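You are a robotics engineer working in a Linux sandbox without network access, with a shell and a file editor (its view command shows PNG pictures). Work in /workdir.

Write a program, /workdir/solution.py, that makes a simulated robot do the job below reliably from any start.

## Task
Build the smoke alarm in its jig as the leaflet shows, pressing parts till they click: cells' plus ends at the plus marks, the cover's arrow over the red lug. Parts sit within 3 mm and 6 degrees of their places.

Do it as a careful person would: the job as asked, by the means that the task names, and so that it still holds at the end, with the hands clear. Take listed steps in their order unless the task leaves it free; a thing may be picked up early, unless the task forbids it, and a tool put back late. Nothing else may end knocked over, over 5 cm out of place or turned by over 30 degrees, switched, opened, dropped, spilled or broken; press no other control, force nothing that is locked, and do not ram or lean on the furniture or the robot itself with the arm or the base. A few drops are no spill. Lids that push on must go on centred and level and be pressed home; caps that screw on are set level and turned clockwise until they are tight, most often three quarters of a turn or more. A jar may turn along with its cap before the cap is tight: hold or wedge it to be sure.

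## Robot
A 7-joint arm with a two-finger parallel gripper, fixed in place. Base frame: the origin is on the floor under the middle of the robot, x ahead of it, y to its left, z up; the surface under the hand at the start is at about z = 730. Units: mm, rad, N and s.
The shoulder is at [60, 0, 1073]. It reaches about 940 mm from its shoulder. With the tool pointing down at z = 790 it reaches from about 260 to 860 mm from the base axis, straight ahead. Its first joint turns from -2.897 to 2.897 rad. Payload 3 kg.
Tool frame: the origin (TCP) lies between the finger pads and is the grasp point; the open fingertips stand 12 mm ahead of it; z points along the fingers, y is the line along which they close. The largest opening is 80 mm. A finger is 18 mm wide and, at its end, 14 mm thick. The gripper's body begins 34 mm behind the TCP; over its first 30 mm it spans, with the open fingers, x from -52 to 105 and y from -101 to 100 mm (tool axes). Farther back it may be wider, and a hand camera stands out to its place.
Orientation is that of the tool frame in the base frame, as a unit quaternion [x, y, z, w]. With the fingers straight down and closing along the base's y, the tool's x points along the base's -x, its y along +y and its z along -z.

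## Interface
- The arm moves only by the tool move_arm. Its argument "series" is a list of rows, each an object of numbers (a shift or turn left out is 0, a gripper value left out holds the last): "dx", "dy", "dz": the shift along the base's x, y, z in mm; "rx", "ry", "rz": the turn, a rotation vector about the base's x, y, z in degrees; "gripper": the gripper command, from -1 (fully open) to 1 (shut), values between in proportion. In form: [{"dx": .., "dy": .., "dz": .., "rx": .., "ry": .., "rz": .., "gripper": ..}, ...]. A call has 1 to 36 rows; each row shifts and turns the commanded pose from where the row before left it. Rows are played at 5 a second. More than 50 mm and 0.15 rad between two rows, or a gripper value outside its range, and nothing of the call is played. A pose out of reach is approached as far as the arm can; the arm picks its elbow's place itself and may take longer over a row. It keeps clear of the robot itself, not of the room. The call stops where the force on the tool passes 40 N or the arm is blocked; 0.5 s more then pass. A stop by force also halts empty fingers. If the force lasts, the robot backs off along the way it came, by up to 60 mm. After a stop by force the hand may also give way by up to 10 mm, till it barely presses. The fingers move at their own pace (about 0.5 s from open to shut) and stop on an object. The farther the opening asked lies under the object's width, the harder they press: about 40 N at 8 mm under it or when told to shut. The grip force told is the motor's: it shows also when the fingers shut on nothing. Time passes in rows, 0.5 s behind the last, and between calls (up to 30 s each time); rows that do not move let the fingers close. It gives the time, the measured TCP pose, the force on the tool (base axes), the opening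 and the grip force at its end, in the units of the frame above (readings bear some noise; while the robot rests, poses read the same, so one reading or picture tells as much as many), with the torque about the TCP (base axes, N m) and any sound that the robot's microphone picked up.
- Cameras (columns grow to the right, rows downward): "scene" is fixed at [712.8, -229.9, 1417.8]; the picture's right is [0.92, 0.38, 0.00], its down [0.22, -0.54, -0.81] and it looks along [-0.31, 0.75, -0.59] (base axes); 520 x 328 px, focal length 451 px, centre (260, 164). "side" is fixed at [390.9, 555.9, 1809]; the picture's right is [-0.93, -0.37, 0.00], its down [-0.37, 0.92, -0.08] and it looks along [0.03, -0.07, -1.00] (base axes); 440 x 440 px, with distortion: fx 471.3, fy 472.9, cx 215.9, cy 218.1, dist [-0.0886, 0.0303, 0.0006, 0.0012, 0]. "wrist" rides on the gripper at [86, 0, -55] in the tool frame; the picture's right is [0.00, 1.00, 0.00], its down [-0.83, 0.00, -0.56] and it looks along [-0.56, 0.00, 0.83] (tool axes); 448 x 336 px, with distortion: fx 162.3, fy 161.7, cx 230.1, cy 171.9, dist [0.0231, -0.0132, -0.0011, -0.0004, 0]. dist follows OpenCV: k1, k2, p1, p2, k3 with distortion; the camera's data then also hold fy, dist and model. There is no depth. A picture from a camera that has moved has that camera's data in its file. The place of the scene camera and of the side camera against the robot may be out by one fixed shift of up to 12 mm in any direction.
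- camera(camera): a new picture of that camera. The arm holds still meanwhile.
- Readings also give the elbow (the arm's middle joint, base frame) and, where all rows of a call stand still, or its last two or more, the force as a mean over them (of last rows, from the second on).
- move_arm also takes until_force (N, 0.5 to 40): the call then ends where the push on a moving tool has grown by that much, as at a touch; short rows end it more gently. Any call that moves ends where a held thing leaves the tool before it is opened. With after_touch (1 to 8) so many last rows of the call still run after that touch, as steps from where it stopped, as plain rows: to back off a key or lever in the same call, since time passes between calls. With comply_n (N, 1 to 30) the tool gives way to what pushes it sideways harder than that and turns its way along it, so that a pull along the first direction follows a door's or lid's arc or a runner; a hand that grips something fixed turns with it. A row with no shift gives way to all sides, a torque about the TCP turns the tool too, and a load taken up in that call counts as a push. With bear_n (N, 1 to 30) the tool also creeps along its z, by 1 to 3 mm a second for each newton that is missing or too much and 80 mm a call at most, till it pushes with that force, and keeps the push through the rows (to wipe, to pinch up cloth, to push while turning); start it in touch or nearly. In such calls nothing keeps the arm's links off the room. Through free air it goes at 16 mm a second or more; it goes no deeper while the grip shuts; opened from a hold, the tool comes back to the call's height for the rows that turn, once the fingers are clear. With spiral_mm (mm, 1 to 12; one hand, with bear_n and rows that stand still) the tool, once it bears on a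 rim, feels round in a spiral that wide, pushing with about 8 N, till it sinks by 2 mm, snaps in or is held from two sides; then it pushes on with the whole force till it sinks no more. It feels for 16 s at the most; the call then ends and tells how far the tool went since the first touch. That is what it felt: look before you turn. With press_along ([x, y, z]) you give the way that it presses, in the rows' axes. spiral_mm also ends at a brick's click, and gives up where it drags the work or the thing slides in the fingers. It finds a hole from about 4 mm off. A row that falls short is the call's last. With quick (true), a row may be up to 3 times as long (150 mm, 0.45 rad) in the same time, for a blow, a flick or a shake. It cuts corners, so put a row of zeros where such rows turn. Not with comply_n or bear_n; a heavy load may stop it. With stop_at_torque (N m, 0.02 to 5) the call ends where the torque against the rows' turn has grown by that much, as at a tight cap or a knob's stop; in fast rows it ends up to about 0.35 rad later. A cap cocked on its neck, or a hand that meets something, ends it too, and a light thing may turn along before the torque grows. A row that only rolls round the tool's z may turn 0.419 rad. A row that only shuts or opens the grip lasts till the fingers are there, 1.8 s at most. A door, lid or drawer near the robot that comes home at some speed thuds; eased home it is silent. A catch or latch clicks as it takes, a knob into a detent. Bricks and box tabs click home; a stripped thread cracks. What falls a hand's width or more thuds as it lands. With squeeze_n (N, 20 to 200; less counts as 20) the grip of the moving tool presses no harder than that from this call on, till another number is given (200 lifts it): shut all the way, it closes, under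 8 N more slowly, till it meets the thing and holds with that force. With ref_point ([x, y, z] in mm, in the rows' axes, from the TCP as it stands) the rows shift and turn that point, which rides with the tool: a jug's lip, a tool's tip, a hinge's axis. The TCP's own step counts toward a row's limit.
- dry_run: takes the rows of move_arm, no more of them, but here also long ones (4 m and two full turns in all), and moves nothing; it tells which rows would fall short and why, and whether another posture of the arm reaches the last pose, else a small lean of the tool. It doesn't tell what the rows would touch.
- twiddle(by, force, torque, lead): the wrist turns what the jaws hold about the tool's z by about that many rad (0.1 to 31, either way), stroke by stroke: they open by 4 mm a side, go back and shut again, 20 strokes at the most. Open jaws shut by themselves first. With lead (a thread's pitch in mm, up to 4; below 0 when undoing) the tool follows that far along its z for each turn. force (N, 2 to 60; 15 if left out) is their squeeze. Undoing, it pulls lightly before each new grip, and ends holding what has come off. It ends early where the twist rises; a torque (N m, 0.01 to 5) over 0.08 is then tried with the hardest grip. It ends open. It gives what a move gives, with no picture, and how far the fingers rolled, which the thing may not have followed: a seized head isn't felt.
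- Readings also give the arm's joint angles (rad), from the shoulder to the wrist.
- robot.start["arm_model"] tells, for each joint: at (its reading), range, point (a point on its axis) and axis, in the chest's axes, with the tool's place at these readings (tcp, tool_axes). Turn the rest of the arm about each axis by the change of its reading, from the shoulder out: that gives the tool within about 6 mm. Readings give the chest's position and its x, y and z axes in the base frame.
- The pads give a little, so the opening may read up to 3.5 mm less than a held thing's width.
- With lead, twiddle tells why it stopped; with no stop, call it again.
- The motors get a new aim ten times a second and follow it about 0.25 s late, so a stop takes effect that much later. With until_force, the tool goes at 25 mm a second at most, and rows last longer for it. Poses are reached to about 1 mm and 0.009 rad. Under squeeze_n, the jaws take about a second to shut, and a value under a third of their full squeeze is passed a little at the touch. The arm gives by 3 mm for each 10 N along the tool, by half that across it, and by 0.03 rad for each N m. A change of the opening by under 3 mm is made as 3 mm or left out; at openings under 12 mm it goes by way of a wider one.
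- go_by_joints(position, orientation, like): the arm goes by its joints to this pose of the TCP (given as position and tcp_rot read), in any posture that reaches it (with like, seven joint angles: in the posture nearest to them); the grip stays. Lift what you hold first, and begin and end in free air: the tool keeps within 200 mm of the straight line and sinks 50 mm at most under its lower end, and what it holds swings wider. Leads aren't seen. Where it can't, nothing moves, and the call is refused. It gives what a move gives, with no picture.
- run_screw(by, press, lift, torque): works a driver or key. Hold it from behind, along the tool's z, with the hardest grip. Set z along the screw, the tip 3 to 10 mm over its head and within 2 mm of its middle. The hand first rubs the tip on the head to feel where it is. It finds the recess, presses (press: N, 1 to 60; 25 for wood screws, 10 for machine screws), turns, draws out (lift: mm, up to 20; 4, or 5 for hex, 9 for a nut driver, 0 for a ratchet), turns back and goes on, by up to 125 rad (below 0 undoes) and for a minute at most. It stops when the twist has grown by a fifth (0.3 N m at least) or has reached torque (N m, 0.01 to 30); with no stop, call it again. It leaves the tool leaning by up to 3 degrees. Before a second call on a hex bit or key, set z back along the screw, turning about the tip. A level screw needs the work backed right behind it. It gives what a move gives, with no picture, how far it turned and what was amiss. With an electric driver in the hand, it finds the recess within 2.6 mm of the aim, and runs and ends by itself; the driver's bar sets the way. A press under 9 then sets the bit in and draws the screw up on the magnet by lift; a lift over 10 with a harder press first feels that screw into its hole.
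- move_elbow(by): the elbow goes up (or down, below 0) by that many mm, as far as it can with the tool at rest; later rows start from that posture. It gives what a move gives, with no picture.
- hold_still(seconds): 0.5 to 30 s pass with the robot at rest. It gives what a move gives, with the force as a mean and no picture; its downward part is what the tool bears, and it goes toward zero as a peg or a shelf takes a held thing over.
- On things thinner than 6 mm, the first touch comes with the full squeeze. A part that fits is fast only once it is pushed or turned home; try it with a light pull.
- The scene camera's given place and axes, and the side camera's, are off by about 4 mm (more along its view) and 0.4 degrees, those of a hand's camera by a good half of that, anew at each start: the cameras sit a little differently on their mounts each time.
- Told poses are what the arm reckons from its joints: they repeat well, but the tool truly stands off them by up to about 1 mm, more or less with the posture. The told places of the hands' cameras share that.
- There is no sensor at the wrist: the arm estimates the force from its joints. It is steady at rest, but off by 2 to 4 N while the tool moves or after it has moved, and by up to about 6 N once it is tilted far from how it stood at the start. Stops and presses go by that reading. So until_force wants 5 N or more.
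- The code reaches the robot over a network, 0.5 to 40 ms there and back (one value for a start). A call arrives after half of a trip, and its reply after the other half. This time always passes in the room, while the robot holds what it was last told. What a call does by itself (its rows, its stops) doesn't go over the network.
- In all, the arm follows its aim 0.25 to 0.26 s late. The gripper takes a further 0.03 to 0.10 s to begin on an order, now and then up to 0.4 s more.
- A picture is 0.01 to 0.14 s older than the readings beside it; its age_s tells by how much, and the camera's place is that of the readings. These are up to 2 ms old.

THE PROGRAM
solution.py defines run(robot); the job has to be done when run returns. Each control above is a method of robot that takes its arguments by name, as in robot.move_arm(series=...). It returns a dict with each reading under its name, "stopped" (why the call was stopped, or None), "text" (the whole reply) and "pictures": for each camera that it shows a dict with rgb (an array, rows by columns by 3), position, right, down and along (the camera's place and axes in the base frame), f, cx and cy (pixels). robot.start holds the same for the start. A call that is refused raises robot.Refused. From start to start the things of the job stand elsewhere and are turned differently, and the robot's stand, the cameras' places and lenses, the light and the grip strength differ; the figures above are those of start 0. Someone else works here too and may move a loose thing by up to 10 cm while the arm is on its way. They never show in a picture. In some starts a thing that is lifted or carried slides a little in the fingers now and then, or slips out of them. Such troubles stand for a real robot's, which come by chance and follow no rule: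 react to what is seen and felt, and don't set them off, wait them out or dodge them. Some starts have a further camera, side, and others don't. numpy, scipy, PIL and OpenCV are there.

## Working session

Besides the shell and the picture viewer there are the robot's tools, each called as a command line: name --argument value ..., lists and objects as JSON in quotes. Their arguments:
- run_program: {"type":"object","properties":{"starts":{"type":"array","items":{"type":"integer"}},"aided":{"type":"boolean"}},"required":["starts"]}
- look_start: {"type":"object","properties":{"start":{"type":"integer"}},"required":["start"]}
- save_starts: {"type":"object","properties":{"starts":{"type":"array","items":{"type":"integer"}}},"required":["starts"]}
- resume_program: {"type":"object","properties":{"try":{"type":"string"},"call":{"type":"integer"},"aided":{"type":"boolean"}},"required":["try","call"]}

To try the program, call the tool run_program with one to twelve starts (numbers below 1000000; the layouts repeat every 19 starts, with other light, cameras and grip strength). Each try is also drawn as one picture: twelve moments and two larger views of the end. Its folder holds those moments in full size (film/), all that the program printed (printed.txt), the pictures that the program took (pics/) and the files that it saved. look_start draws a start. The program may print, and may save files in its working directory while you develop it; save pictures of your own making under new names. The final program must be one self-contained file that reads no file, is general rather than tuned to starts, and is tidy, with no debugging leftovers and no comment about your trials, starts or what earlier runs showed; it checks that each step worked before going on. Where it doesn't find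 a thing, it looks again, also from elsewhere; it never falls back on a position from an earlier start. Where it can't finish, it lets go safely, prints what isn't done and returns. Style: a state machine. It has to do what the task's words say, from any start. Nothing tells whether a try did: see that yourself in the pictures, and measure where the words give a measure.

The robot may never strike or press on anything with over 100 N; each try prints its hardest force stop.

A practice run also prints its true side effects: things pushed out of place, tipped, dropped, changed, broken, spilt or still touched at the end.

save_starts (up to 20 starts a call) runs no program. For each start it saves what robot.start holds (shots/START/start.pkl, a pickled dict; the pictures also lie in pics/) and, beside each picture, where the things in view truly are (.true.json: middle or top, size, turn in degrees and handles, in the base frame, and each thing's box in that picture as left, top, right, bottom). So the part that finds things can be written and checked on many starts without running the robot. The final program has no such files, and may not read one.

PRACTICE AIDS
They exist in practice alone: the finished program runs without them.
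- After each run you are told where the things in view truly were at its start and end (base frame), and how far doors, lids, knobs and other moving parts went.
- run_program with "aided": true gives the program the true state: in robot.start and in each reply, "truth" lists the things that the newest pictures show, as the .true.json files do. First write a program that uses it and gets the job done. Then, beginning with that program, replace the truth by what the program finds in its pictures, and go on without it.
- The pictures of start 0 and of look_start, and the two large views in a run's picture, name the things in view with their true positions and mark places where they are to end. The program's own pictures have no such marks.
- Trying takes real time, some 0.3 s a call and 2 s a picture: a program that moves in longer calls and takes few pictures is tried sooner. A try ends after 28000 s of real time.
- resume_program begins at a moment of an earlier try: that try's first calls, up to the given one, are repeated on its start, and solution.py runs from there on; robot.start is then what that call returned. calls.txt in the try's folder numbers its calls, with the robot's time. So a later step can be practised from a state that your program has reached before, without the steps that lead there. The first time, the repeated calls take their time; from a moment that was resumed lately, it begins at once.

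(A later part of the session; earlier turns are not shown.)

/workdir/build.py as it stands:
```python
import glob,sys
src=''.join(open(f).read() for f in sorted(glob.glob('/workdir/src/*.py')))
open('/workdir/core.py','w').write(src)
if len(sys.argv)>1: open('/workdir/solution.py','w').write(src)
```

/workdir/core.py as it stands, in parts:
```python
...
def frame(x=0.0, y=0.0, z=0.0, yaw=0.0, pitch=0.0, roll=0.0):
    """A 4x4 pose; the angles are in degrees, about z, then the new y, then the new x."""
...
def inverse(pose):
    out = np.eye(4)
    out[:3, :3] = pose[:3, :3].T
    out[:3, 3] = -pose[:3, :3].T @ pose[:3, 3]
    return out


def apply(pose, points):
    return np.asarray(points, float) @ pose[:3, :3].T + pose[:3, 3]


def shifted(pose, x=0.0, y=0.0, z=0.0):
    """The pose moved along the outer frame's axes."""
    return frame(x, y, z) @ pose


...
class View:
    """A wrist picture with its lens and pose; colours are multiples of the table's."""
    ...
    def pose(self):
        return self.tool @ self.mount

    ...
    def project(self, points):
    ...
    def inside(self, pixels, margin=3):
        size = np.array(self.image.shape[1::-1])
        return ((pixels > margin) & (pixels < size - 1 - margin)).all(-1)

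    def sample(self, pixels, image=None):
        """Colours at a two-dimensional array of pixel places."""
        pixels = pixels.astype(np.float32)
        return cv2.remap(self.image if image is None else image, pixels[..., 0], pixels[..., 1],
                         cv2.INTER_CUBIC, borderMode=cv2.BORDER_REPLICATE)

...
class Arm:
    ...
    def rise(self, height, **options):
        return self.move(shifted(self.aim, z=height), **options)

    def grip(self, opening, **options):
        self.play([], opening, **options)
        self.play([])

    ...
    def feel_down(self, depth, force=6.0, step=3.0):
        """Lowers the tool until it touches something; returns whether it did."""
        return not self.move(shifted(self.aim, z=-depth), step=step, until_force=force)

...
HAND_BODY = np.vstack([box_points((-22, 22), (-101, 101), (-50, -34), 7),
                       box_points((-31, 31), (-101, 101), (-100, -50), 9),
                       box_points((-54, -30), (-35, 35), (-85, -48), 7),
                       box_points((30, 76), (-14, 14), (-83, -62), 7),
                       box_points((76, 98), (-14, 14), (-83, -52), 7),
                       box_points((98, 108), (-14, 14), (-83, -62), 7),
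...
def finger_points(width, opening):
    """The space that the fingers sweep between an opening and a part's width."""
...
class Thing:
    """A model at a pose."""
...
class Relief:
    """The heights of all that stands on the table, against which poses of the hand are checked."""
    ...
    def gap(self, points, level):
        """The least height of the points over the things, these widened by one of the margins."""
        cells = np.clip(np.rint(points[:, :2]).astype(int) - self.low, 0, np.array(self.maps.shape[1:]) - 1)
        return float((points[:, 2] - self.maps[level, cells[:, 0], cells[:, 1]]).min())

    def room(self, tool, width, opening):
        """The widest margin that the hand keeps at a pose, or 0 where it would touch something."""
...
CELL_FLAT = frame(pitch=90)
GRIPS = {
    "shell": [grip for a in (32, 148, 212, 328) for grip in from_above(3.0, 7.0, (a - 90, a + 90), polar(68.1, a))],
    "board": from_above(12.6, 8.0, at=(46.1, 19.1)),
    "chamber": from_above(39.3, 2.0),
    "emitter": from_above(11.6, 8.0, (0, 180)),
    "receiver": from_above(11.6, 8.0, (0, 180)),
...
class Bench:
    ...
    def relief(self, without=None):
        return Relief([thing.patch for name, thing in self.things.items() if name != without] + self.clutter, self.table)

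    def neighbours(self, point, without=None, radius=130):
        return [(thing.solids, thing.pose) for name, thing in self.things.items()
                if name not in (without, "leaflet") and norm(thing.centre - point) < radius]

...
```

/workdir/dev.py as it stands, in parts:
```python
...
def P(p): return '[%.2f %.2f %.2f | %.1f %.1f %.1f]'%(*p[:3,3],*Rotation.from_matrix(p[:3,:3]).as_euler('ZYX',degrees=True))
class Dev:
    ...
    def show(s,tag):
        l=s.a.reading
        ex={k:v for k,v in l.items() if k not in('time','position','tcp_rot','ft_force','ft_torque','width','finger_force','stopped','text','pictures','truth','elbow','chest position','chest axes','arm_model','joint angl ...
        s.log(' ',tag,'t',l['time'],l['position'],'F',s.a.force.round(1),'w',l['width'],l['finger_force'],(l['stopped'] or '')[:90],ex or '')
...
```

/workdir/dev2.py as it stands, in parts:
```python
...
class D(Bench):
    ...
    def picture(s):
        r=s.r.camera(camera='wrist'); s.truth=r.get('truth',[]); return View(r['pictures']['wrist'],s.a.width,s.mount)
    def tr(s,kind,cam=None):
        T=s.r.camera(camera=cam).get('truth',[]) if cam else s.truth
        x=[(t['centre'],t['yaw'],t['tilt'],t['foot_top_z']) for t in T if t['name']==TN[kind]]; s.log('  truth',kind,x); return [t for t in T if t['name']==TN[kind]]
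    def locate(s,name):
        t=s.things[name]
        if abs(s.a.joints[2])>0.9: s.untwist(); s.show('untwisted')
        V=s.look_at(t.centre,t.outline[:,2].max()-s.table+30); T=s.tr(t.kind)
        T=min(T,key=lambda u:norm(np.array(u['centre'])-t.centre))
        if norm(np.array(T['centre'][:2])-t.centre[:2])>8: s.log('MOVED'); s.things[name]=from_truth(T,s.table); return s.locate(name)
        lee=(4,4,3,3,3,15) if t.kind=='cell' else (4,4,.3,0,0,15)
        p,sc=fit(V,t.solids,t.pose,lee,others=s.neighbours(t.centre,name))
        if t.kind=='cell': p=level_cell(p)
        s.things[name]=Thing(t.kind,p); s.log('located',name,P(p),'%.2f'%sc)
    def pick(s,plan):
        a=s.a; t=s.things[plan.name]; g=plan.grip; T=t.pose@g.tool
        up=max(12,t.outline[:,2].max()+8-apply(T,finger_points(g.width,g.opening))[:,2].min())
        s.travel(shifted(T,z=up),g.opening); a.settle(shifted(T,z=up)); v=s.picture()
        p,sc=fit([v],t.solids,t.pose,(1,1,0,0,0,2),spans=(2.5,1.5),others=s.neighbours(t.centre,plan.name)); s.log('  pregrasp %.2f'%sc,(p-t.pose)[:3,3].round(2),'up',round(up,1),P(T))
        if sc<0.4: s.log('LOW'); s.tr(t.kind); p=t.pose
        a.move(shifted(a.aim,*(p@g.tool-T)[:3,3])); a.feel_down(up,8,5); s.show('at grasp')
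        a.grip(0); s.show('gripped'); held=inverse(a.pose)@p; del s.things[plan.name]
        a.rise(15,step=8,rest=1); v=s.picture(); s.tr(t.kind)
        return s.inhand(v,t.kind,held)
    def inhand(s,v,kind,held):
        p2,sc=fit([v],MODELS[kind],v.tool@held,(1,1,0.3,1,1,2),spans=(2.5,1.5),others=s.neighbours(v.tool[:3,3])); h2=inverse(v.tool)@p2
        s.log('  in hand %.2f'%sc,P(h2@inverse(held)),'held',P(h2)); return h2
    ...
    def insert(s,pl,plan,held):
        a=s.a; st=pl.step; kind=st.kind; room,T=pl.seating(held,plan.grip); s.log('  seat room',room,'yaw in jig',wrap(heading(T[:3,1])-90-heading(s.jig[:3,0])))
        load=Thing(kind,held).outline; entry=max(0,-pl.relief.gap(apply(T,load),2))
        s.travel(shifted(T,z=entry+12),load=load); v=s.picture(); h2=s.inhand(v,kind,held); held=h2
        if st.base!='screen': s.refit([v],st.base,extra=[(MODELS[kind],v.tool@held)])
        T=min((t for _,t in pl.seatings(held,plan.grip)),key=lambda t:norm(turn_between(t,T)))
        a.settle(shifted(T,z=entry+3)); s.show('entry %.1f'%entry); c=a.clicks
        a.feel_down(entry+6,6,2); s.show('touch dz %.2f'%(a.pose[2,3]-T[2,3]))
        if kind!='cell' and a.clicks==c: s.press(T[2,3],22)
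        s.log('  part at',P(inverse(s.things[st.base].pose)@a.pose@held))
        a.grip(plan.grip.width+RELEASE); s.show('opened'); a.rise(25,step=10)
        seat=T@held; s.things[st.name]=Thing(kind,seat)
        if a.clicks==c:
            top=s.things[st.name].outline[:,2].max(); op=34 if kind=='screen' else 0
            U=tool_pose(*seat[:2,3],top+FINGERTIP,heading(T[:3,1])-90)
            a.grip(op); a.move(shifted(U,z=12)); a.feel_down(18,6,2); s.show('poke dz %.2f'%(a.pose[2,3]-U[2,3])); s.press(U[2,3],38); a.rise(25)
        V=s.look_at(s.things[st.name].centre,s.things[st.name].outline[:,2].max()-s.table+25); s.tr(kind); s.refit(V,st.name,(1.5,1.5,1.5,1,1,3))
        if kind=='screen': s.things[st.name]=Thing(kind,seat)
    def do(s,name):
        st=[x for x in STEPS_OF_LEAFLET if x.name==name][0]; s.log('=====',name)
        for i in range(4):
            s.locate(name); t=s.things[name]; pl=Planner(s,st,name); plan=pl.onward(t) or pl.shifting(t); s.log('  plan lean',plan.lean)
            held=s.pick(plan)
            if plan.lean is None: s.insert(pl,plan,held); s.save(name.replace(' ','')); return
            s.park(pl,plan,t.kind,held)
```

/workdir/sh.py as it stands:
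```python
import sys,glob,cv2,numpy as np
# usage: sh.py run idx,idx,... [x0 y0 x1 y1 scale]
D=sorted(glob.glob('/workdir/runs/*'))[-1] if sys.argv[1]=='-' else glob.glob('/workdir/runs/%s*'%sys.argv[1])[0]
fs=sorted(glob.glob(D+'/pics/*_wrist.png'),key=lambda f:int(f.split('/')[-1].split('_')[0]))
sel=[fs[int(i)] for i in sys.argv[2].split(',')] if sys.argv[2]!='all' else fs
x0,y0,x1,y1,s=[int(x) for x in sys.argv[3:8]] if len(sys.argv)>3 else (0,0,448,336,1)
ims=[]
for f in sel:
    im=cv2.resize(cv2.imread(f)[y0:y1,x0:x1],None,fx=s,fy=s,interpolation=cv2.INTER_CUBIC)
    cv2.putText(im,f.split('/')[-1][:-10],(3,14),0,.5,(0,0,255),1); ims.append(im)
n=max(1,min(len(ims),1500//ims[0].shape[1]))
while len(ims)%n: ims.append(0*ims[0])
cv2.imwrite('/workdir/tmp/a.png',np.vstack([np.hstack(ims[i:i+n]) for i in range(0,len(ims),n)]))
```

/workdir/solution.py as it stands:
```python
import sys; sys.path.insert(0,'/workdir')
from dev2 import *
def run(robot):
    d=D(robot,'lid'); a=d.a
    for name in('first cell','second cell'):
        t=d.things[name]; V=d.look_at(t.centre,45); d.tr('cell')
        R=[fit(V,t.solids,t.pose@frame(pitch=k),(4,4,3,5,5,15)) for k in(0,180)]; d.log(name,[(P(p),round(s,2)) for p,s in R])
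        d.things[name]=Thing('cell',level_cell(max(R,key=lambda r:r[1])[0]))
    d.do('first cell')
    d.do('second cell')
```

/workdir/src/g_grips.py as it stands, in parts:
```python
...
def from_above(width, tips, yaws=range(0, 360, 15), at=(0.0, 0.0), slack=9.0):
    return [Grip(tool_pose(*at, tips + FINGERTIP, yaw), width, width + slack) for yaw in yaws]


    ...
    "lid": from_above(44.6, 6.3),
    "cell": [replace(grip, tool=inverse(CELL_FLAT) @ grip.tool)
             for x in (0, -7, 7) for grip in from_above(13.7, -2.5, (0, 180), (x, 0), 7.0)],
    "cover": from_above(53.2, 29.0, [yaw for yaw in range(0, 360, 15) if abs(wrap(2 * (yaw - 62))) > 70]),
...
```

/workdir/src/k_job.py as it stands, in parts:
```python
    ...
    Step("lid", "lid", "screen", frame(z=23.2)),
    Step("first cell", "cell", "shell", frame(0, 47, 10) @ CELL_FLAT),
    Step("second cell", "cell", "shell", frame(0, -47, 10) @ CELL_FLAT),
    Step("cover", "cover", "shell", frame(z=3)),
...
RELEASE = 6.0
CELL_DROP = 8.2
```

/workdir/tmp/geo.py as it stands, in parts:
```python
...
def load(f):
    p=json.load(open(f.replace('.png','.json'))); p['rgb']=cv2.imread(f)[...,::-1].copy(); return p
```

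```bash
cd /workdir && D=$(ls -d runs/* | tail -1); cut -c1-190 $D/log.txt | sed 's/stopped in row.*/STOP/'
```

```text
  truth cell [([371.0, 336.0, 737.0], 80.0, 0, [730.0, 744.0]), ([445.0, 250.0, 740.0], -89.0, 0, [733.0, 747.0])]
first cell [('[370.54 335.92 736.88 | 80.0 88.4 -0.6]', 0.71), ('[370.84 337.06 736.36 | 83.9 -88.8 -4.5]', 0.61)]
  truth cell [([371.0, 336.0, 737.0], 80.0, 0, [730.0, 744.0]), ([445.0, 250.0, 740.0], -89.0, 0, [733.0, 747.0])]
second cell [('[443.03 250.82 741.11 | 100.3 89.3 -174.2]', 0.46), ('[445.97 251.33 740.46 | 102.0 -88.2 172.4]', 0.26)]
===== first cell
  truth cell [([371.0, 336.0, 737.0], 80.0, 0, [730.0, 744.0]), ([445.0, 250.0, 740.0], -89.0, 0, [733.0, 747.0])]
located first cell [370.59 336.24 736.77 | 80.4 89.4 -0.0] 0.75
  plan lean 0.0
  pregrasp 0.42 [-0.01 -0.    0.  ] up 17.5 [369.40 329.24 746.40 | -99.6 0.6 -180.0]
  at grasp t 771.6 [369.7, 329.2, 746.6] F [-0.7  0.7  1.2] w 21.0 0.0  
  gripped t 773.2 [369.6, 329.2, 746.6] F [-0.8  0.7  1.2] w 13.0 31.0  
  truth cell [([371.0, 335.0, 752.0], 80.0, 1, [745.0, 759.0]), ([445.0, 250.0, 740.0], -89.0, 0, [733.0, 747.0])]
  in hand 0.65 [0.13 -0.46 -0.01 | 1.0 -0.4 0.0] held [-6.95 -0.34 9.83 | 167.2 -89.5 -166.6]
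```

```bash
cd /workdir && ls runs/018_start6/pics | tail -12 | tr '\n' ' '; python3 sh.py - -8,-7,-6,-5,-2,-1 130 20 330 220 2; cat > tmp/t1.py <<'EOF'
import sys; sys.path.insert(0,'/workdir')
from dev import *
S=pickle.load(open('/workdir/tmp/st_lid.pkl','rb'))
T={k:Thing(*v) for k,v in S['things'].items()}
for k in('shell','board','lid','screen'): print(k,P(inverse(S['jig'])@T[k].pose))
rel=Relief([t.patch for t in T.values()],730)
for y in(47,-47):
  seat=T['shell'].pose@frame(0,y,10)@CELL_FLAT
  for g in GRIPS['cell'][:2]:
    for drop in(6,7,8.2,9,10,12):
        tool=shifted(seat@g.tool,z=drop); f=apply(tool,finger_points(g.width,g.width+6))
        print(y,drop,rel.room(tool,g.width,g.width+6),round(f[:,2].min()-740,1),round(rel.gap(f,0),1),round(rel.gap(apply(tool,HAND_BODY),2),1))
EOF
python3 tmp/t1.py
```

```text
723_wrist.json 723_wrist.png 725_wrist.json 725_wrist.png 727_wrist.json 727_wrist.png 729_wrist.json 729_wrist.png 737_wrist.json 737_wrist.png 743_wrist.json 743_wrist.png shell [0.48 0.37 10.59 | 0.1 0.0 0.0]
board [-1.03 0.19 18.08 | 0.4 0.1 -0.3]
lid [-1.06 -0.50 42.73 | 165.4 -0.5 0.5]
screen [-1.02 0.19 19.78 | 105.4 0.2 0.2]
47 6 0 14.3 -22.1 15.5
47 7 0 15.3 -21.1 16.5
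47 8.2 0 16.5 -19.9 17.7
47 9 0 17.3 -19.1 18.5
47 10 0 18.3 -18.1 19.5
47 12 0 20.3 -16.1 21.5
47 6 0 14.3 -22.1 15.5
47 7 0 15.3 -21.1 16.5
47 8.2 0 16.5 -19.9 17.7
47 9 0 17.3 -19.1 18.5
47 10 0 18.3 -18.1 19.5
47 12 0 20.3 -16.1 21.5
-47 6 0 14.3 -30.6 15.5
-47 7 0 15.3 -29.6 16.5
-47 8.2 0 16.5 -28.4 17.7
-47 9 0 17.3 -27.6 18.5
-47 10 0 18.3 -26.6 19.5
-47 12 0 20.3 -24.6 21.5
-47 6 0 14.3 -30.6 15.5
-47 7 0 15.3 -29.6 16.5
-47 8.2 0 16.5 -28.4 17.7
-47 9 0 17.3 -27.6 18.5
-47 10 0 18.3 -26.6 19.5
-47 12 0 20.3 -24.6 21.5
```

View /workdir/tmp/a.png

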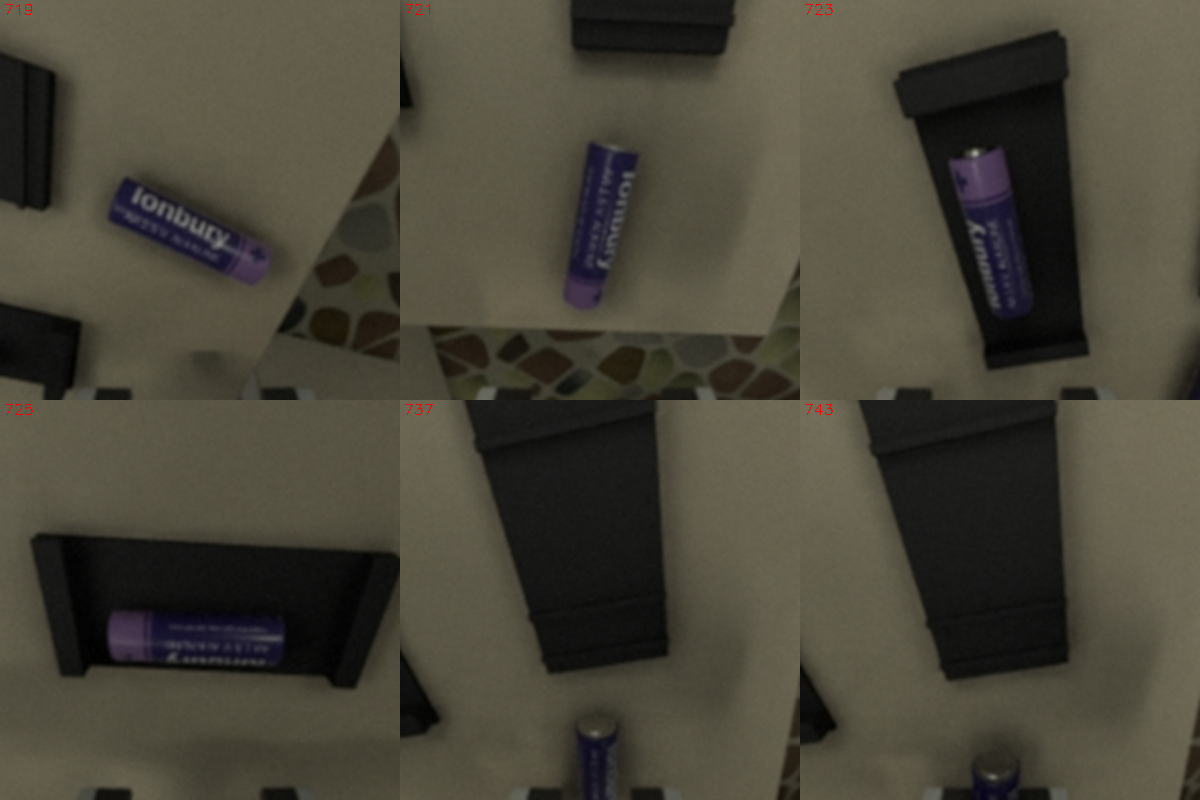

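```bash
cd /workdir && python3 - <<'EOF'
import json,glob,re
T=json.load(open(glob.glob('shots/6/pics/*side.true.json')[0] if glob.glob('shots/6/pics/*side.true.json') else glob.glob('shots/6/pics/*scene.true.json')[0]))
T=T if isinstance(T,list) else T.get('things',T)
for t in T: print(t['name'],t.get('size'),t.get('foot_top_z'))
s=open('src/g_grips.py').read()
s=s.replace('''    "cell": [replace(grip, tool=inverse(CELL_FLAT) @ grip.tool)
             for x in (0, -7, 7) for grip in from_above(13.7, -2.5, (0, 180), (x, 0), 7.0)],''','''    "cell": [replace(grip, tool=inverse(CELL_FLAT) @ grip.tool) for grip in from_above(50.0, -1.5, (90, 270), (0.6, 0))],''')
open('src/g_grips.py','w').write(s)
s=open('src/k_job.py').read().replace('CELL_DROP = 8.2','CELL_DROP = 7.6').replace('frame(0, 47, 10)','frame(-0.6, 47, 10)').replace('frame(0, -47, 10)','frame(-0.6, -47, 10)'); open('src/k_job.py','w').write(s)
s=open('dev2.py').read()
s=s.replace("others=s.neighbours(t.centre,name))\n        if t.kind","others=s.neighbours(t.centre,name),ground='mesh' if t.kind=='cell' else 'table')\n        if t.kind")
s=s.replace("others=s.neighbours(t.centre,plan.name));","others=s.neighbours(t.centre,plan.name),ground='mesh' if t.kind=='cell' else 'table');")
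s=s.replace("others=s.neighbours(v.tool[:3,3]));","others=s.neighbours(v.tool[:3,3]),ground='mesh' if kind=='cell' else 'table');")
s=s.replace("a.feel_down(entry+6,6,2); s.show('touch dz %.2f'%(a.pose[2,3]-T[2,3]))","a.feel_down(entry+6-(CELL_DROP+3 if kind=='cell' else 0),6,2); s.show('touch dz %.2f'%(a.pose[2,3]-T[2,3]))")
s=s.replace("load=Thing(kind,held).outline; entry=max(0,-pl.relief.gap(apply(T,load),2))","load=Thing(kind,held).outline; entry=max(CELL_DROP if kind=='cell' else 0,-pl.relief.gap(apply(T,load),2))")
s=s.replace("s.show('opened'); a.rise(25,step=10)","s.show('opened'); a.rise(25,step=10); s.picture(); s.tr(kind)")
s=s.replace("a.grip(op); a.move","a.rise(20); a.grip(op); a.move")
open('dev2.py','w').write(s)
s=open('solution.py').read().replace("(4,4,3,5,5,15))","(4,4,3,5,5,15),ground='mesh')"); open('solution.py','w').write(s)
EOF
python3 build.py
```

```text
alarm shell [140.0, 150.0, 16.0] [730.0, 746.0]
green circuit board [116.0, 58.0, 19.0] [730.0, 749.0]
insect screen [44.0, 44.0, 27.0] [730.0, 757.0]
black sensor chamber [40.0, 40.0, 10.0] [730.0, 740.0]
orange emitter [8.0, 12.0, 19.0] [730.0, 738.0]
purple receiver [8.0, 12.0, 19.0] [730.0, 738.0]
brass horn [25.0, 25.0, 16.0] [730.0, 746.0]
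blue radio module [13.0, 23.0, 20.0] [730.0, 743.0]
red light pipe [12.0, 12.0, 22.0] [730.0, 742.0]
grey chamber lid [44.0, 44.0, 12.0] [730.0, 742.0]
purple cell [50.0, 14.0, 14.0] [730.0, 744.0]
purple cell [50.0, 14.0, 14.0] [733.0, 747.0]
alarm cover [147.0, 147.0, 44.0] [730.0, 773.0]
teal test button [17.0, 17.0, 13.0] [730.0, 743.0]
yellow dust cap [59.0, 59.0, 28.0] [730.0, 758.0]
leaflet [420.0, 193.0, 265.0] [730.0, 995.0]
```

resume_program --try "017_start6" --call 655 --aided true

```text
start 6: the program ran to its end; ended at 856 s after 101 calls; force stops 1, the hardest at 40 N; side effects: none; picture: runs/019_start6/film.png
truly, at the start (base frame, mm): alarm shell middle [590.0, 278.0, 738.0], turned -85.0 degrees; green circuit board middle [446.0, 120.0, 739.0], turned 12.0 degrees; insect screen middle [646.0, 130.0, 743.0], turned -18.0 degrees; black sensor chamber middle [399.0, 199.0, 735.0], turned 179.0 degrees; orange emitter middle [434.0, 20.0, 734.0], turned 110.0 degrees; purple receiver middle [356.0, -153.0, 734.0], turned -97.0 degrees; brass horn middle [343.0, 122.0, 738.0], turned -16.0 degrees; blue radio module middle [655.0, -54.0, 736.0], turned 13.0 degrees; red light pipe middle [463.0, -90.0, 736.0], turned -108.0 degrees; grey chamber lid middle [373.0, -21.0, 736.0], turned 65.0 degrees; purple cell middle [371.0, 336.0, 737.0], turned 80.0 degrees; purple cell middle [445.0, 250.0, 740.0], turned -89.0 degrees; alarm cover middle [539.0, -232.0, 752.0], turned 33.0 degrees; teal test button middle [504.0, -105.0, 736.0], turned -160.0 degrees; yellow dust cap middle [376.0, -330.0, 744.0], turned -172.0 degrees; leaflet middle [789.0, 10.0, 863.0], turned -90.0 degrees
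truly, at the end (base frame, mm): alarm shell middle [536.0, 11.0, 748.0], turned -90.0 degrees; green circuit board middle [540.0, 11.0, 757.0], turned -90.0 degrees; insect screen middle [540.0, 11.0, 763.0], turned 15.0 degrees; brass horn middle [544.0, 54.0, 758.0], turned -39.0 degrees; blue radio module middle [530.0, -34.0, 760.0], turned -90.0 degrees; red light pipe middle [520.0, 51.0, 761.0], turned -1.0 degrees; grey chamber lid middle [540.0, 11.0, 779.0], turned 70.0 degrees; purple cell middle [588.0, 11.0, 750.0], turned -89.0 degrees; purple cell middle [494.0, 10.0, 750.0], turned -90.0 degrees; alarm cover middle [539.0, -232.0, 752.0], turned 33.0 degrees; teal test button middle [504.0, -105.0, 736.0], turned -160.0 degrees; yellow dust cap middle [376.0, -330.0, 744.0], turned -172.0 degrees; leaflet middle [789.0, 10.0, 863.0], turned -90.0 degrees; red plug middle [455.0, -439.0, 737.0], turned 0.0 degrees; blue plug middle [383.0, -439.0, 737.0], turned 0.0 degrees
```

```bash
cd /workdir && D=$(ls -d runs/* | tail -1); cut -c1-190 $D/log.txt | sed 's/stopped in row.*/STOP/'
```

```text
  truth cell [([371.0, 336.0, 737.0], 80.0, 0, [730.0, 744.0]), ([445.0, 250.0, 740.0], -89.0, 0, [733.0, 747.0])]
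first cell [('[370.35 335.62 737.83 | -96.2 89.4 -176.3]', 0.74), ('[370.14 335.75 738.42 | 78.6 -86.1 0.4]', 0.63)]
  truth cell [([371.0, 336.0, 737.0], 80.0, 0, [730.0, 744.0]), ([445.0, 250.0, 740.0], -89.0, 0, [733.0, 747.0])]
second cell [('[444.08 251.01 741.52 | -134.9 88.4 -45.5]', 0.84), ('[444.09 251.00 741.53 | 31.4 -88.3 -120.9]', 0.72)]
===== first cell
  truth cell [([371.0, 336.0, 737.0], 80.0, 0, [730.0, 744.0]), ([445.0, 250.0, 740.0], -89.0, 0, [733.0, 747.0])]
located first cell [370.42 335.68 737.37 | -100.1 89.5 180.0] 0.78
  plan lean None
  pregrasp 0.55 [-0.27  0.37  0.  ] up 16.8 [370.55 336.37 748.06 | -10.1 0.0 179.5]
  at grasp t 773.1 [370.8, 337.1, 748.3] F [-1.2 -1.3  2.3] w 59.0 0.1  
  gripped t 775.3 [370.7, 337.0, 748.0] F [-1.2 -0.9 -0.2] w 49.6 30.8  
  truth cell [([370.0, 336.0, 752.0], 80.0, 0, [745.0, 759.0]), ([445.0, 250.0, 740.0], -89.0, 0, [733.0, 747.0])]
  in hand 0.68 [-0.89 -0.95 -0.09 | -0.1 0.0 -0.1] held [-1.26 -0.05 10.55 | -110.2 -89.8 -160.1]
  seat room 11 yaw in jig 89.93860127859546
  in hand 0.60 [0.23 0.07 -0.00 | -0.4 -0.0 0.1] held [-1.03 0.01 10.55 | -102.8 -89.7 -167.8]
  refit shell 0.53 [-0.89 -0.15 0.00 | 0.0 0.0 0.0] in jig [-0.40 0.22 10.59 | 0.2 0.0 0.0]
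  entry 7.6 t 788.4 [585.4, 12.0, 771.7] F [ 0.5  0.  -1.1] w 49.6 31.3  
  touch dz 7.46 t 789.3 [586.2, 12.2, 768.8] F [-1.2 -0.5 -1. ] w 49.6 31.3  
  part at [-0.80 47.09 17.46 | -95.4 89.7 -95.4]
  opened t 791.0 [586.2, 12.2, 768.9] F [-1.3 -0.4 -0.8] w 55.6 0.1  
  truth cell [([587.0, 11.0, 750.0], -89.0, 23, [741.0, 759.0]), ([445.0, 250.0, 740.0], -89.0, 0, [733.0, 747.0])]
  poke dz -0.01 t 797.3 [587.3, 14.2, 769.6] F [ 0.  -1.2  0.9] w 0.0 21.7 STOP
  press dz -0.11 t 798.4 [587.6, 13.8, 769.5] F [-1.4 -1.5  4.8] w 0.0 21.4  
  press dz -0.21 t 799.6 [587.6, 13.8, 769.4] F [-3.2 -1.6  9.1] w 0.0 21.8  
  press dz -0.21 t 800.7 [587.6, 13.8, 769.4] F [-4.3 -1.6 12.1] w 0.0 22.0  
  press dz -0.21 t 801.8 [587.6, 13.8, 769.4] F [-6.2 -1.7 16.8] w 0.0 22.0  
  press dz -0.31 t 802.9 [587.6, 13.8, 769.3] F [-7.2 -1.8 19.3] w 0.0 22.0  
  press dz -0.31 t 804.0 [587.6, 13.8, 769.3] F [-9.1 -1.8 24.2] w 0.0 21.8  
  press dz -0.31 t 805.2 [587.6, 13.8, 769.3] F [-11.   -1.9  29. ] w 0.0 21.9  
  press dz -0.31 t 806.3 [587.7, 13.9, 769.3] F [-11.9  -1.9  31.5] w 0.0 21.7  
  press dz 0.09 t 807.2 [588.6, 14.5, 769.7] F [-2.7 -1.   8.1] w 0.0 0.3 STOP
  eased dz 0.09 t 807.9 [588.6, 14.5, 769.7] F [-2.2 -0.9  5.7] w 0.0 0.2  
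  truth cell [([588.0, 11.0, 750.0], -89.0, 23, [741.0, 760.0]), ([445.0, 250.0, 740.0], -89.0, 0, [733.0, 747.0])]
  refit first cell 0.47 [-0.66 -0.57 -0.24 | -0.0 0.1 -0.2] in jig [-1.38 46.64 21.25 | -179.6 89.9 180.0]
SAVED firstcell at t 813.2
===== second cell
  truth cell [([588.0, 11.0, 750.0], -89.0, 23, [741.0, 760.0]), ([445.0, 250.0, 740.0], -89.0, 0, [733.0, 747.0])]
located second cell [443.97 251.16 741.49 | -89.6 89.4 0.0] 0.87
  plan lean None
  pregrasp 0.75 [-0.36 -0.27  0.  ] up 16.9 [443.98 250.68 752.19 | -179.6 0.0 -179.4]
  at grasp t 825.1 [443.4, 250.6, 752.9] F [2.1 0.5 2.4] w 59.0 0.1 STOP
  gripped t 827.3 [443.4, 250.5, 752.9] F [1.9 0.3 1.5] w 49.4 31.3  
  truth cell [([588.0, 11.0, 750.0], -89.0, 23, [741.0, 760.0]), ([445.0, 250.0, 755.0], -89.0, 0, [748.0, 762.0])]
  in hand 0.64 [-0.09 -0.23 -0.02 | -0.3 -0.0 0.1] held [-0.30 0.29 11.39 | -104.8 -90.0 -165.4]
  seat room 11 yaw in jig 90.01856208317662
  in hand 0.65 [-0.64 -0.13 -0.04 | 0.3 0.0 -0.1] held [-0.95 0.18 11.35 | 92.2 -89.9 -2.1]
  refit shell 0.77 [0.03 -0.97 0.00 | -0.1 0.0 0.0] in jig [-0.37 -0.75 10.59 | 0.1 0.0 0.0]
  entry 7.6 t 832.9 [491.2, 11.8, 773.3] F [ 0.  -1.5 -0.6] w 49.4 30.6  
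  touch dz 8.46 t 833.8 [490.7, 11.7, 770.6] F [ 0.  -0.2  0. ] w 49.4 31.3  
  part at [-0.71 -47.49 18.46 | -130.0 89.9 -129.9]
  opened t 835.7 [490.8, 11.6, 770.2] F [-1.2 -0.6 -0.9] w 56.5 0.1  
  truth cell [([588.0, 11.0, 750.0], -89.0, 23, [741.0, 760.0]), ([494.0, 10.0, 750.0], -90.0, 45, [740.0, 760.0])]
  poke dz 0.09 t 842.0 [492.2, 11.7, 769.7] F [-0.4 -1.4  1.4] w 0.0 24.0 STOP
  press dz -0.01 t 843.1 [492.2, 11.7, 769.6] F [-1.7 -1.5  6.4] w 0.0 24.4  
  press dz -0.01 t 844.3 [492.2, 11.7, 769.6] F [-3.4 -1.6 11.6] w 0.0 24.5  
  press dz -0.01 t 845.4 [492.2, 11.7, 769.6] F [-4.4 -1.7 14.6] w 0.0 24.2  
  press dz -0.01 t 846.5 [492.2, 11.7, 769.6] F [-6.1 -1.8 20.1] w 0.0 24.2  
  press dz -0.11 t 847.6 [492.2, 11.7, 769.5] F [-7.7 -1.9 25.2] w 0.0 24.3  
  press dz -0.11 t 848.8 [492.2, 11.7, 769.5] F [-8.8 -1.9 28.2] w 0.0 24.2  
  press dz -0.11 t 849.9 [492.2, 11.7, 769.5] F [-10.5  -2.   33.6] w 0.0 23.9  
  eased dz 0.09 t 850.8 [492.2, 11.7, 769.7] F [-1.1 -1.6  4.2] w 0.0 24.6  
  truth cell [([588.0, 11.0, 750.0], -89.0, 23, [741.0, 760.0]), ([494.0, 10.0, 750.0], -90.0, 46, [740.0, 760.0])]
  refit second cell 0.47 [0.04 0.02 0.17 | 0.0 0.3 0.0] in jig [-0.69 -47.72 20.55 | 179.6 89.7 179.5]
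SAVED secondcell at t 856.1
```

```bash
cd /workdir && tail -1 runs/019_start6/calls.txt | cut -c1-150 && cat > solution.py <<'EOF'
import sys; sys.path.insert(0,'/workdir')
from dev2 import *
def run(robot):
    d=D(robot,'secondcell'); a=d.a
    d.do('cover')
    d.do('cap')
    d.do('button')
EOF
```

```text
756 856.2 s camera
```

resume_program --try "019_start6" --call 756 --aided true

```text
start 6: the program ran to its end; ended at 987 s after 126 calls; force stops 2, the hardest at 58 N; side effects: none; picture: runs/020_start6/film.png
truly, at the start (base frame, mm): alarm shell middle [590.0, 278.0, 738.0], turned -85.0 degrees; green circuit board middle [446.0, 120.0, 739.0], turned 12.0 degrees; insect screen middle [646.0, 130.0, 743.0], turned -18.0 degrees; black sensor chamber middle [399.0, 199.0, 735.0], turned 179.0 degrees; orange emitter middle [434.0, 20.0, 734.0], turned 110.0 degrees; purple receiver middle [356.0, -153.0, 734.0], turned -97.0 degrees; brass horn middle [343.0, 122.0, 738.0], turned -16.0 degrees; blue radio module middle [655.0, -54.0, 736.0], turned 13.0 degrees; red light pipe middle [463.0, -90.0, 736.0], turned -108.0 degrees; grey chamber lid middle [373.0, -21.0, 736.0], turned 65.0 degrees; purple cell middle [371.0, 336.0, 737.0], turned 80.0 degrees; purple cell middle [445.0, 250.0, 740.0], turned -89.0 degrees; alarm cover middle [539.0, -232.0, 752.0], turned 33.0 degrees; teal test button middle [504.0, -105.0, 736.0], turned -160.0 degrees; yellow dust cap middle [376.0, -330.0, 744.0], turned -172.0 degrees; leaflet middle [789.0, 10.0, 863.0], turned -90.0 degrees
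truly, at the end (base frame, mm): alarm shell middle [535.0, 9.0, 748.0], turned -90.0 degrees; green circuit board middle [540.0, 10.0, 757.0], turned -90.0 degrees; purple cell middle [587.0, 9.0, 750.0], turned -90.0 degrees; purple cell middle [493.0, 9.0, 750.0], turned -90.0 degrees; alarm cover middle [540.0, 9.0, 769.0], turned -93.0 degrees; teal test button middle [518.0, -35.0, 784.0], turned -144.0 degrees; yellow dust cap middle [540.0, 9.0, 791.0], turned -119.0 degrees; leaflet middle [789.0, 10.0, 863.0], turned -90.0 degrees
```

```bash
cd /workdir && D=$(ls -d runs/* | tail -1); cut -c1-150 $D/log.txt | sed 's/stopped in row.*/STOP/'
```

```text
===== cover
  truth cover [([539.0, -232.0, 752.0], 33.0, 0, [730.0, 773.0])]
located cover [539.18 -232.06 730.01 | 33.7 0.0 0.0] 0.76
  plan lean None
  pregrasp 0.78 [0.43 0.37 0.  ] up 20.0 [539.18 -232.06 771.21 | -161.3 0.0 180.0]
  at grasp t 871.4 [540.4, -232.1, 771.4] F [-0.6  0.  -0.2] w 62.0 0.1  
  gripped t 873.6 [540.3, -232.1, 771.4] F [-0.5 -0.2 -0.2] w 51.8 30.8  
  truth cover [([539.0, -232.0, 767.0], 33.0, 0, [745.0, 789.0])]
  in hand 0.84 [1.08 -0.43 0.14 | -1.4 -0.8 0.2] held [1.05 0.13 41.54 | 163.2 0.7 179.7]
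  seat room 2 yaw in jig -16.668147063886124
  in hand 0.80 [0.28 -0.02 0.09 | -0.6 -0.2 -0.0] held [1.16 0.10 41.64 | 162.6 1.0 179.6]
  refit shell 0.00 [0.00 0.00 0.00 | 0.0 0.0 0.0] in jig [-0.37 -0.75 10.59 | 0.1 0.0 0.0]
  entry 14.0 t 880.9 [538.4, 9.6, 802.0] F [ 0.9 -1.9  0.1] w 51.8 30.9  
  touch dz 5.09 t 883.3 [538.8, 9.2, 790.5] F [-1.  -0.6  1.8] w 51.8 30.9 STOP
  press dz 4.69 t 884.4 [538.8, 9.2, 790.1] F [-0.9 -0.5  3.3] w 51.8 30.8  
  press dz 4.59 t 885.5 [539.0, 9.3, 790.0] F [-1.7 -0.4  6.3] w 51.8 30.7  
  press dz 4.49 t 886.7 [539.0, 9.0, 789.9] F [-1.4  0.1 10.5] w 51.8 30.9  
  press dz 4.39 t 887.8 [539.2, 9.3, 789.8] F [-3.  -1.8 13.3] w 51.8 30.7  
  press dz 3.19 t 888.9 [538.9, 9.1, 788.6] F [-3.8  1.3 16.4] w 51.8 31.0  {'heard': 'snap'}
  eased dz 3.29 t 889.8 [538.5, 8.9, 788.7] F [1.  0.7 1.4] w 51.8 30.9  
  part at [0.95 -0.12 6.28 | -0.2 -0.5 -0.3]
  opened t 891.5 [538.4, 8.9, 788.3] F [ 0.4 -0.2 -0.8] w 58.9 0.1  
  truth cover [([539.0, 10.0, 769.0], -93.0, 0, [747.0, 791.0])]
  truth cover [([539.0, 10.0, 769.0], -93.0, 0, [747.0, 791.0])]
  refit cover 0.39 [0.52 -0.21 2.48 | -0.0 0.2 0.7] in jig [0.16 -0.96 16.06 | 0.1 0.2 0.7]
SAVED cover at t 897.1
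===== cap
  truth cap [([376.0, -330.0, 744.0], -172.0, 0, [730.0, 758.0])]
located cap [375.71 -329.05 729.94 | -172.8 0.0 0.0] 0.94
  plan lean None
  pregrasp 0.90 [ 0.12 -0.18  0.  ] up 18.5 [375.71 -329.05 759.64 | 172.2 0.0 -180.0]
  at grasp t 911.4 [375.9, -328.9, 760.2] F [ 0.4 -1.1  0.4] w 23.9 0.0  
  gripped t 913.1 [375.4, -329.0, 760.2] F [-1.3 -1.  -0.3] w 14.5 30.7  
  truth cap [([376.0, -330.0, 759.0], -172.0, 0, [745.0, 773.0])]
  in hand 0.93 [-0.25 -0.01 -0.05 | 0.0 -0.5 0.0] held [-1.03 -0.14 30.20 | -15.1 -0.6 -179.9]
  seat room 11 yaw in jig 135.01462001708313
  in hand 0.98 [-0.35 -0.04 0.05 | -0.0 0.1 -0.0] held [-1.31 -0.15 30.26 | -15.1 -0.5 -180.0]
  refit cover 0.38 [-0.70 -1.09 0.00 | -0.0 -0.0 -0.0] in jig [-1.06 -1.84 13.59 | 0.1 0.0 -0.0]
  entry 13.0 t 923.6 [537.8, 10.7, 817.9] F [-0.3 -0.5  0. ] w 14.5 30.8  
  touch dz 5.92 t 925.6 [538.4, 10.1, 808.0] F [ 0.  -1.8  1.5] w 14.5 31.2 STOP
  press dz 5.72 t 926.8 [538.7, 10.2, 807.8] F [-0.6 -1.8  4.8] w 14.5 30.8  
  press dz 5.72 t 927.9 [538.6, 10.1, 807.8] F [ 0.  -1.3  7.4] w 14.5 30.8  
  press dz 5.52 t 929.0 [538.7, 10.2, 807.6] F [-0.5 -2.1 12.1] w 14.5 30.8  
  press dz 4.62 t 930.1 [538.4, 10.0, 806.7] F [-2.3 -1.3 13.5] w 14.5 31.1  {'heard': 'snap'}
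  eased dz 4.62 t 931.0 [537.8, 9.9, 806.7] F [ 2.1 -0.4  0.6] w 14.5 31.1  
  part at [0.80 -0.38 32.65 | -30.0 -0.0 0.1]
  opened t 932.7 [537.8, 9.9, 806.7] F [ 0.5 -0.8 -0. ] w 21.5 0.0  
  truth cap [([538.0, 10.0, 791.0], -119.0, 0, [777.0, 805.0])]
  truth cap [([538.0, 10.0, 791.0], -119.0, 0, [777.0, 805.0])]
  refit cap 0.86 [0.98 -0.52 4.61 | -0.0 0.4 -0.1] in jig [0.23 -1.69 46.20 | -29.9 0.4 -0.1]
SAVED cap at t 938.1
===== button
  truth button [([504.0, -105.0, 736.0], -160.0, 0, [730.0, 743.0])]
located button [503.71 -104.05 730.07 | -171.0 0.0 0.0] 0.90
  plan lean None
  pregrasp 0.85 [0.69 0.   0.  ] up 13.3 [503.71 -104.05 749.07 | -141.0 0.0 -180.0]
  at grasp t 951.9 [504.5, -104.3, 749.4] F [ 1.7 -0.1  0.1] w 25.4 0.1  
  gripped t 953.6 [504.6, -104.5, 749.5] F [0.1 0.5 0.5] w 14.5 30.6  
  truth button [([504.0, -105.0, 751.0], -160.0, 0, [745.0, 758.0])]
  in hand 0.65 [-0.17 -0.30 0.00 | 0.0 0.0 0.0] held [-0.36 0.15 19.43 | 29.7 -0.2 180.0]
  seat room 4 yaw in jig 149.8075826890573
  in hand 0.71 [0.57 -0.21 0.03 | 0.0 0.0 0.0] held [0.21 -0.06 19.46 | 29.7 -0.2 -180.0]
  refit cover 0.42 [0.62 0.50 -0.00 | -0.0 -0.0 -0.0] in jig [0.25 -0.25 13.59 | 0.1 0.0 -0.0]
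  entry 5.8 t 962.7 [518.8, -29.3, 799.3] F [-0.1 -2.4  1.7] w 14.6 30.8  
  touch dz 8.83 t 963.8 [518.7, -29.4, 799.3] F [-0.3 -1.5  0.9] w 14.6 30.9 STOP
  press dz 8.83 t 964.9 [518.7, -29.1, 799.3] F [-0.6 -3.2  5.3] w 14.6 31.4  
  press dz 8.73 t 966.1 [518.7, -29.1, 799.2] F [-0.  -0.9  7.7] w 14.5 31.5  
  press dz 8.73 t 967.2 [518.8, -29.2, 799.2] F [-1.6 -0.8 13.4] w 14.5 30.8  
  press dz 8.73 t 968.3 [518.9, -29.1, 799.2] F [-2.3 -2.5 18.6] w 14.5 31.0  
  eased dz 9.03 t 969.2 [517.9, -29.3, 799.5] F [ 0.9 -1.1  0.6] w 14.6 31.8  
  part at [40.11 -22.04 36.25 | -60.1 -0.3 -0.3]
  opened t 970.9 [517.9, -29.3, 799.5] F [ 1.1 -1.2  0.2] w 22.6 0.0  
  truth button [([517.0, -34.0, 784.0], -142.0, 59, [771.0, 798.0])]
  poke dz 11.10 t 976.6 [518.2, -28.8, 806.4] F [-0.8 -0.5  1.1] w 0.0 24.9 STOP
  press dz 10.70 t 977.7 [518.8, -29.1, 806.0] F [-1.1  0.   5.7] w 0.0 24.0  
  press dz 10.60 t 978.8 [518.9, -29.2, 805.9] F [-2.9  0.1  8.8] w 0.0 24.1  
  press dz 10.40 t 979.9 [519.0, -29.4, 805.7] F [-2.1  0.6 13.3] w 0.0 24.2  
  press dz 11.20 t 980.9 [520.4, -29.0, 806.5] F [ 0.7  0.3 -1.1] w 0.0 0.1 STOP
  eased dz 11.00 t 981.6 [520.4, -29.1, 806.3] F [ 0.3  0.4 -0.1] w 0.0 0.0  
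  truth button [([518.0, -35.0, 784.0], -144.0, 46, [772.0, 797.0])]
  refit button 0.14 [0.11 -0.73 -0.03 | -0.0 -0.0 0.0] in jig [39.72 -21.65 40.77 | -59.9 -0.0 0.0]
SAVED button at t 986.6
```

```bash
cd /workdir; ls runs/020_start6/pics | grep png | tail -24 | tr '\n' ' '; python3 sh.py - -24,-23,-20,-19,-18,-17,-5,-4,-3 0 0 448 336 1
```

```text
824_wrist.png 826_wrist.png 834_wrist.png 841_wrist.png 843_wrist.png 855_wrist.png 857_wrist.png 859_wrist.png 861_wrist.png 863_wrist.png 870_wrist.png 876_wrist.png 878_wrist.png 895_wrist.png 897_wrist.png 899_wrist.png 901_wrist.png 903_wrist.png 911_wrist.png 917_wrist.png 919_wrist.png 936_wrist.png 949_wrist.png 951_wrist.png 
```

View /workdir/tmp/a.png

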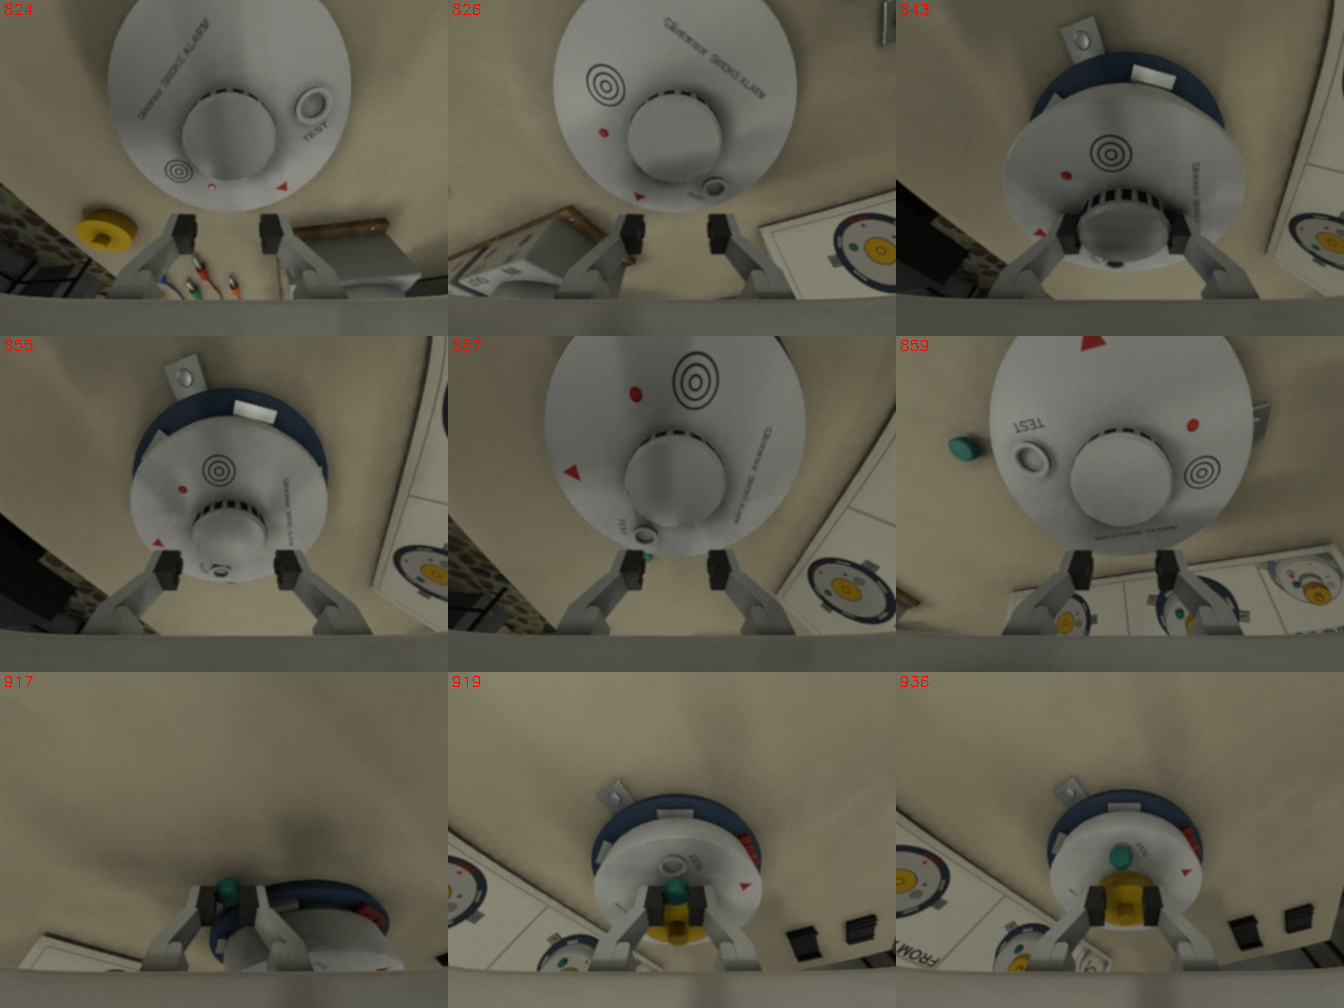

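```bash
cd /workdir && cat >> dev.py <<'EOF'
import json,glob
def load_view(run,n,mount,width=40):
    f=glob.glob(f'/workdir/runs/{run}*/pics/{n:03d}_wrist.png')[0]; p=json.load(open(f[:-3]+'json')); p['rgb']=cv2.imread(f)[:,:,::-1]
    return View(p,width,mount)
def ortho(v,pose,z,half,s,at=(0,0)):
    g=np.arange(-half,half,1/s); x,y=np.meshgrid(g+at[0],-g+at[1]); px=v.project(apply(pose,np.stack([x,y,0*x+z],-1)))
    return (np.clip(v.sample(px)*150,0,255)*v.inside(px)[...,None]).astype(np.uint8)[:,:,::-1].copy()
def sheet(ims,n,name='a'):
    ims=list(ims)
    while len(ims)%n: ims.append(0*ims[0])
    cv2.imwrite(f'/workdir/tmp/{name}.png',np.vstack([np.hstack(ims[i:i+n]) for i in range(0,len(ims),n)]))
EOF
cat > tmp/t2.py <<'EOF'
import sys; sys.path.insert(0,'/workdir')
from dev import *
from scipy.optimize import least_squares
S=pickle.load(open('/workdir/tmp/st_cover.pkl','rb')); M=S['mount']
V=[load_view('020',n,M) for n in(824,826)]
p=frame(539.18,-232.06,730.1,33.0)
for z in(26.2,27.2,28.2):
  out=[]
  for v in V:
    for at,h,kind in(((-40,-21),6,'r'),((0,-57),8,'r'),((-43,4),16,'k')):
        im=ortho(v,p,z,h,10,at).astype(float)
        w=np.clip(im[...,2]-im[...,1]-25,0,None) if kind=='r' else np.clip(np.percentile(im[...,1],80)-im[...,1]-25,0,None)
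        cy,cx=ndimage.center_of_mass(w); out.append((at[0]-h+cx/10,at[1]+h-cy/10))
  print(z,np.round(out,1).tolist())
ims=[ortho(v,p,27.2,80,4) for v in V]
for im in ims:
    for k in range(-80,81,10):
        for j in range(-80,81,10): cv2.circle(im,(320+4*k,320+4*j),1,(255,0,0),-1)
sheet(ims,2)
EOF
python3 tmp/t2.py
```

```text
26.2 [[-42.4, -21.5], [-0.3, -62.0], [-40.7, 7.1], [-40.3, -22.4], [1.2, -62.5], [-39.6, 3.0]]
27.2 [[-41.7, -21.0], [-0.0, -61.3], [-40.2, 7.2], [-40.1, -21.8], [1.0, -61.8], [-39.4, 3.2]]
28.2 [[-41.0, -20.5], [0.2, -60.6], [-39.7, 7.3], [-39.9, -21.3], [0.8, -60.9], [-39.2, 3.4]]
```

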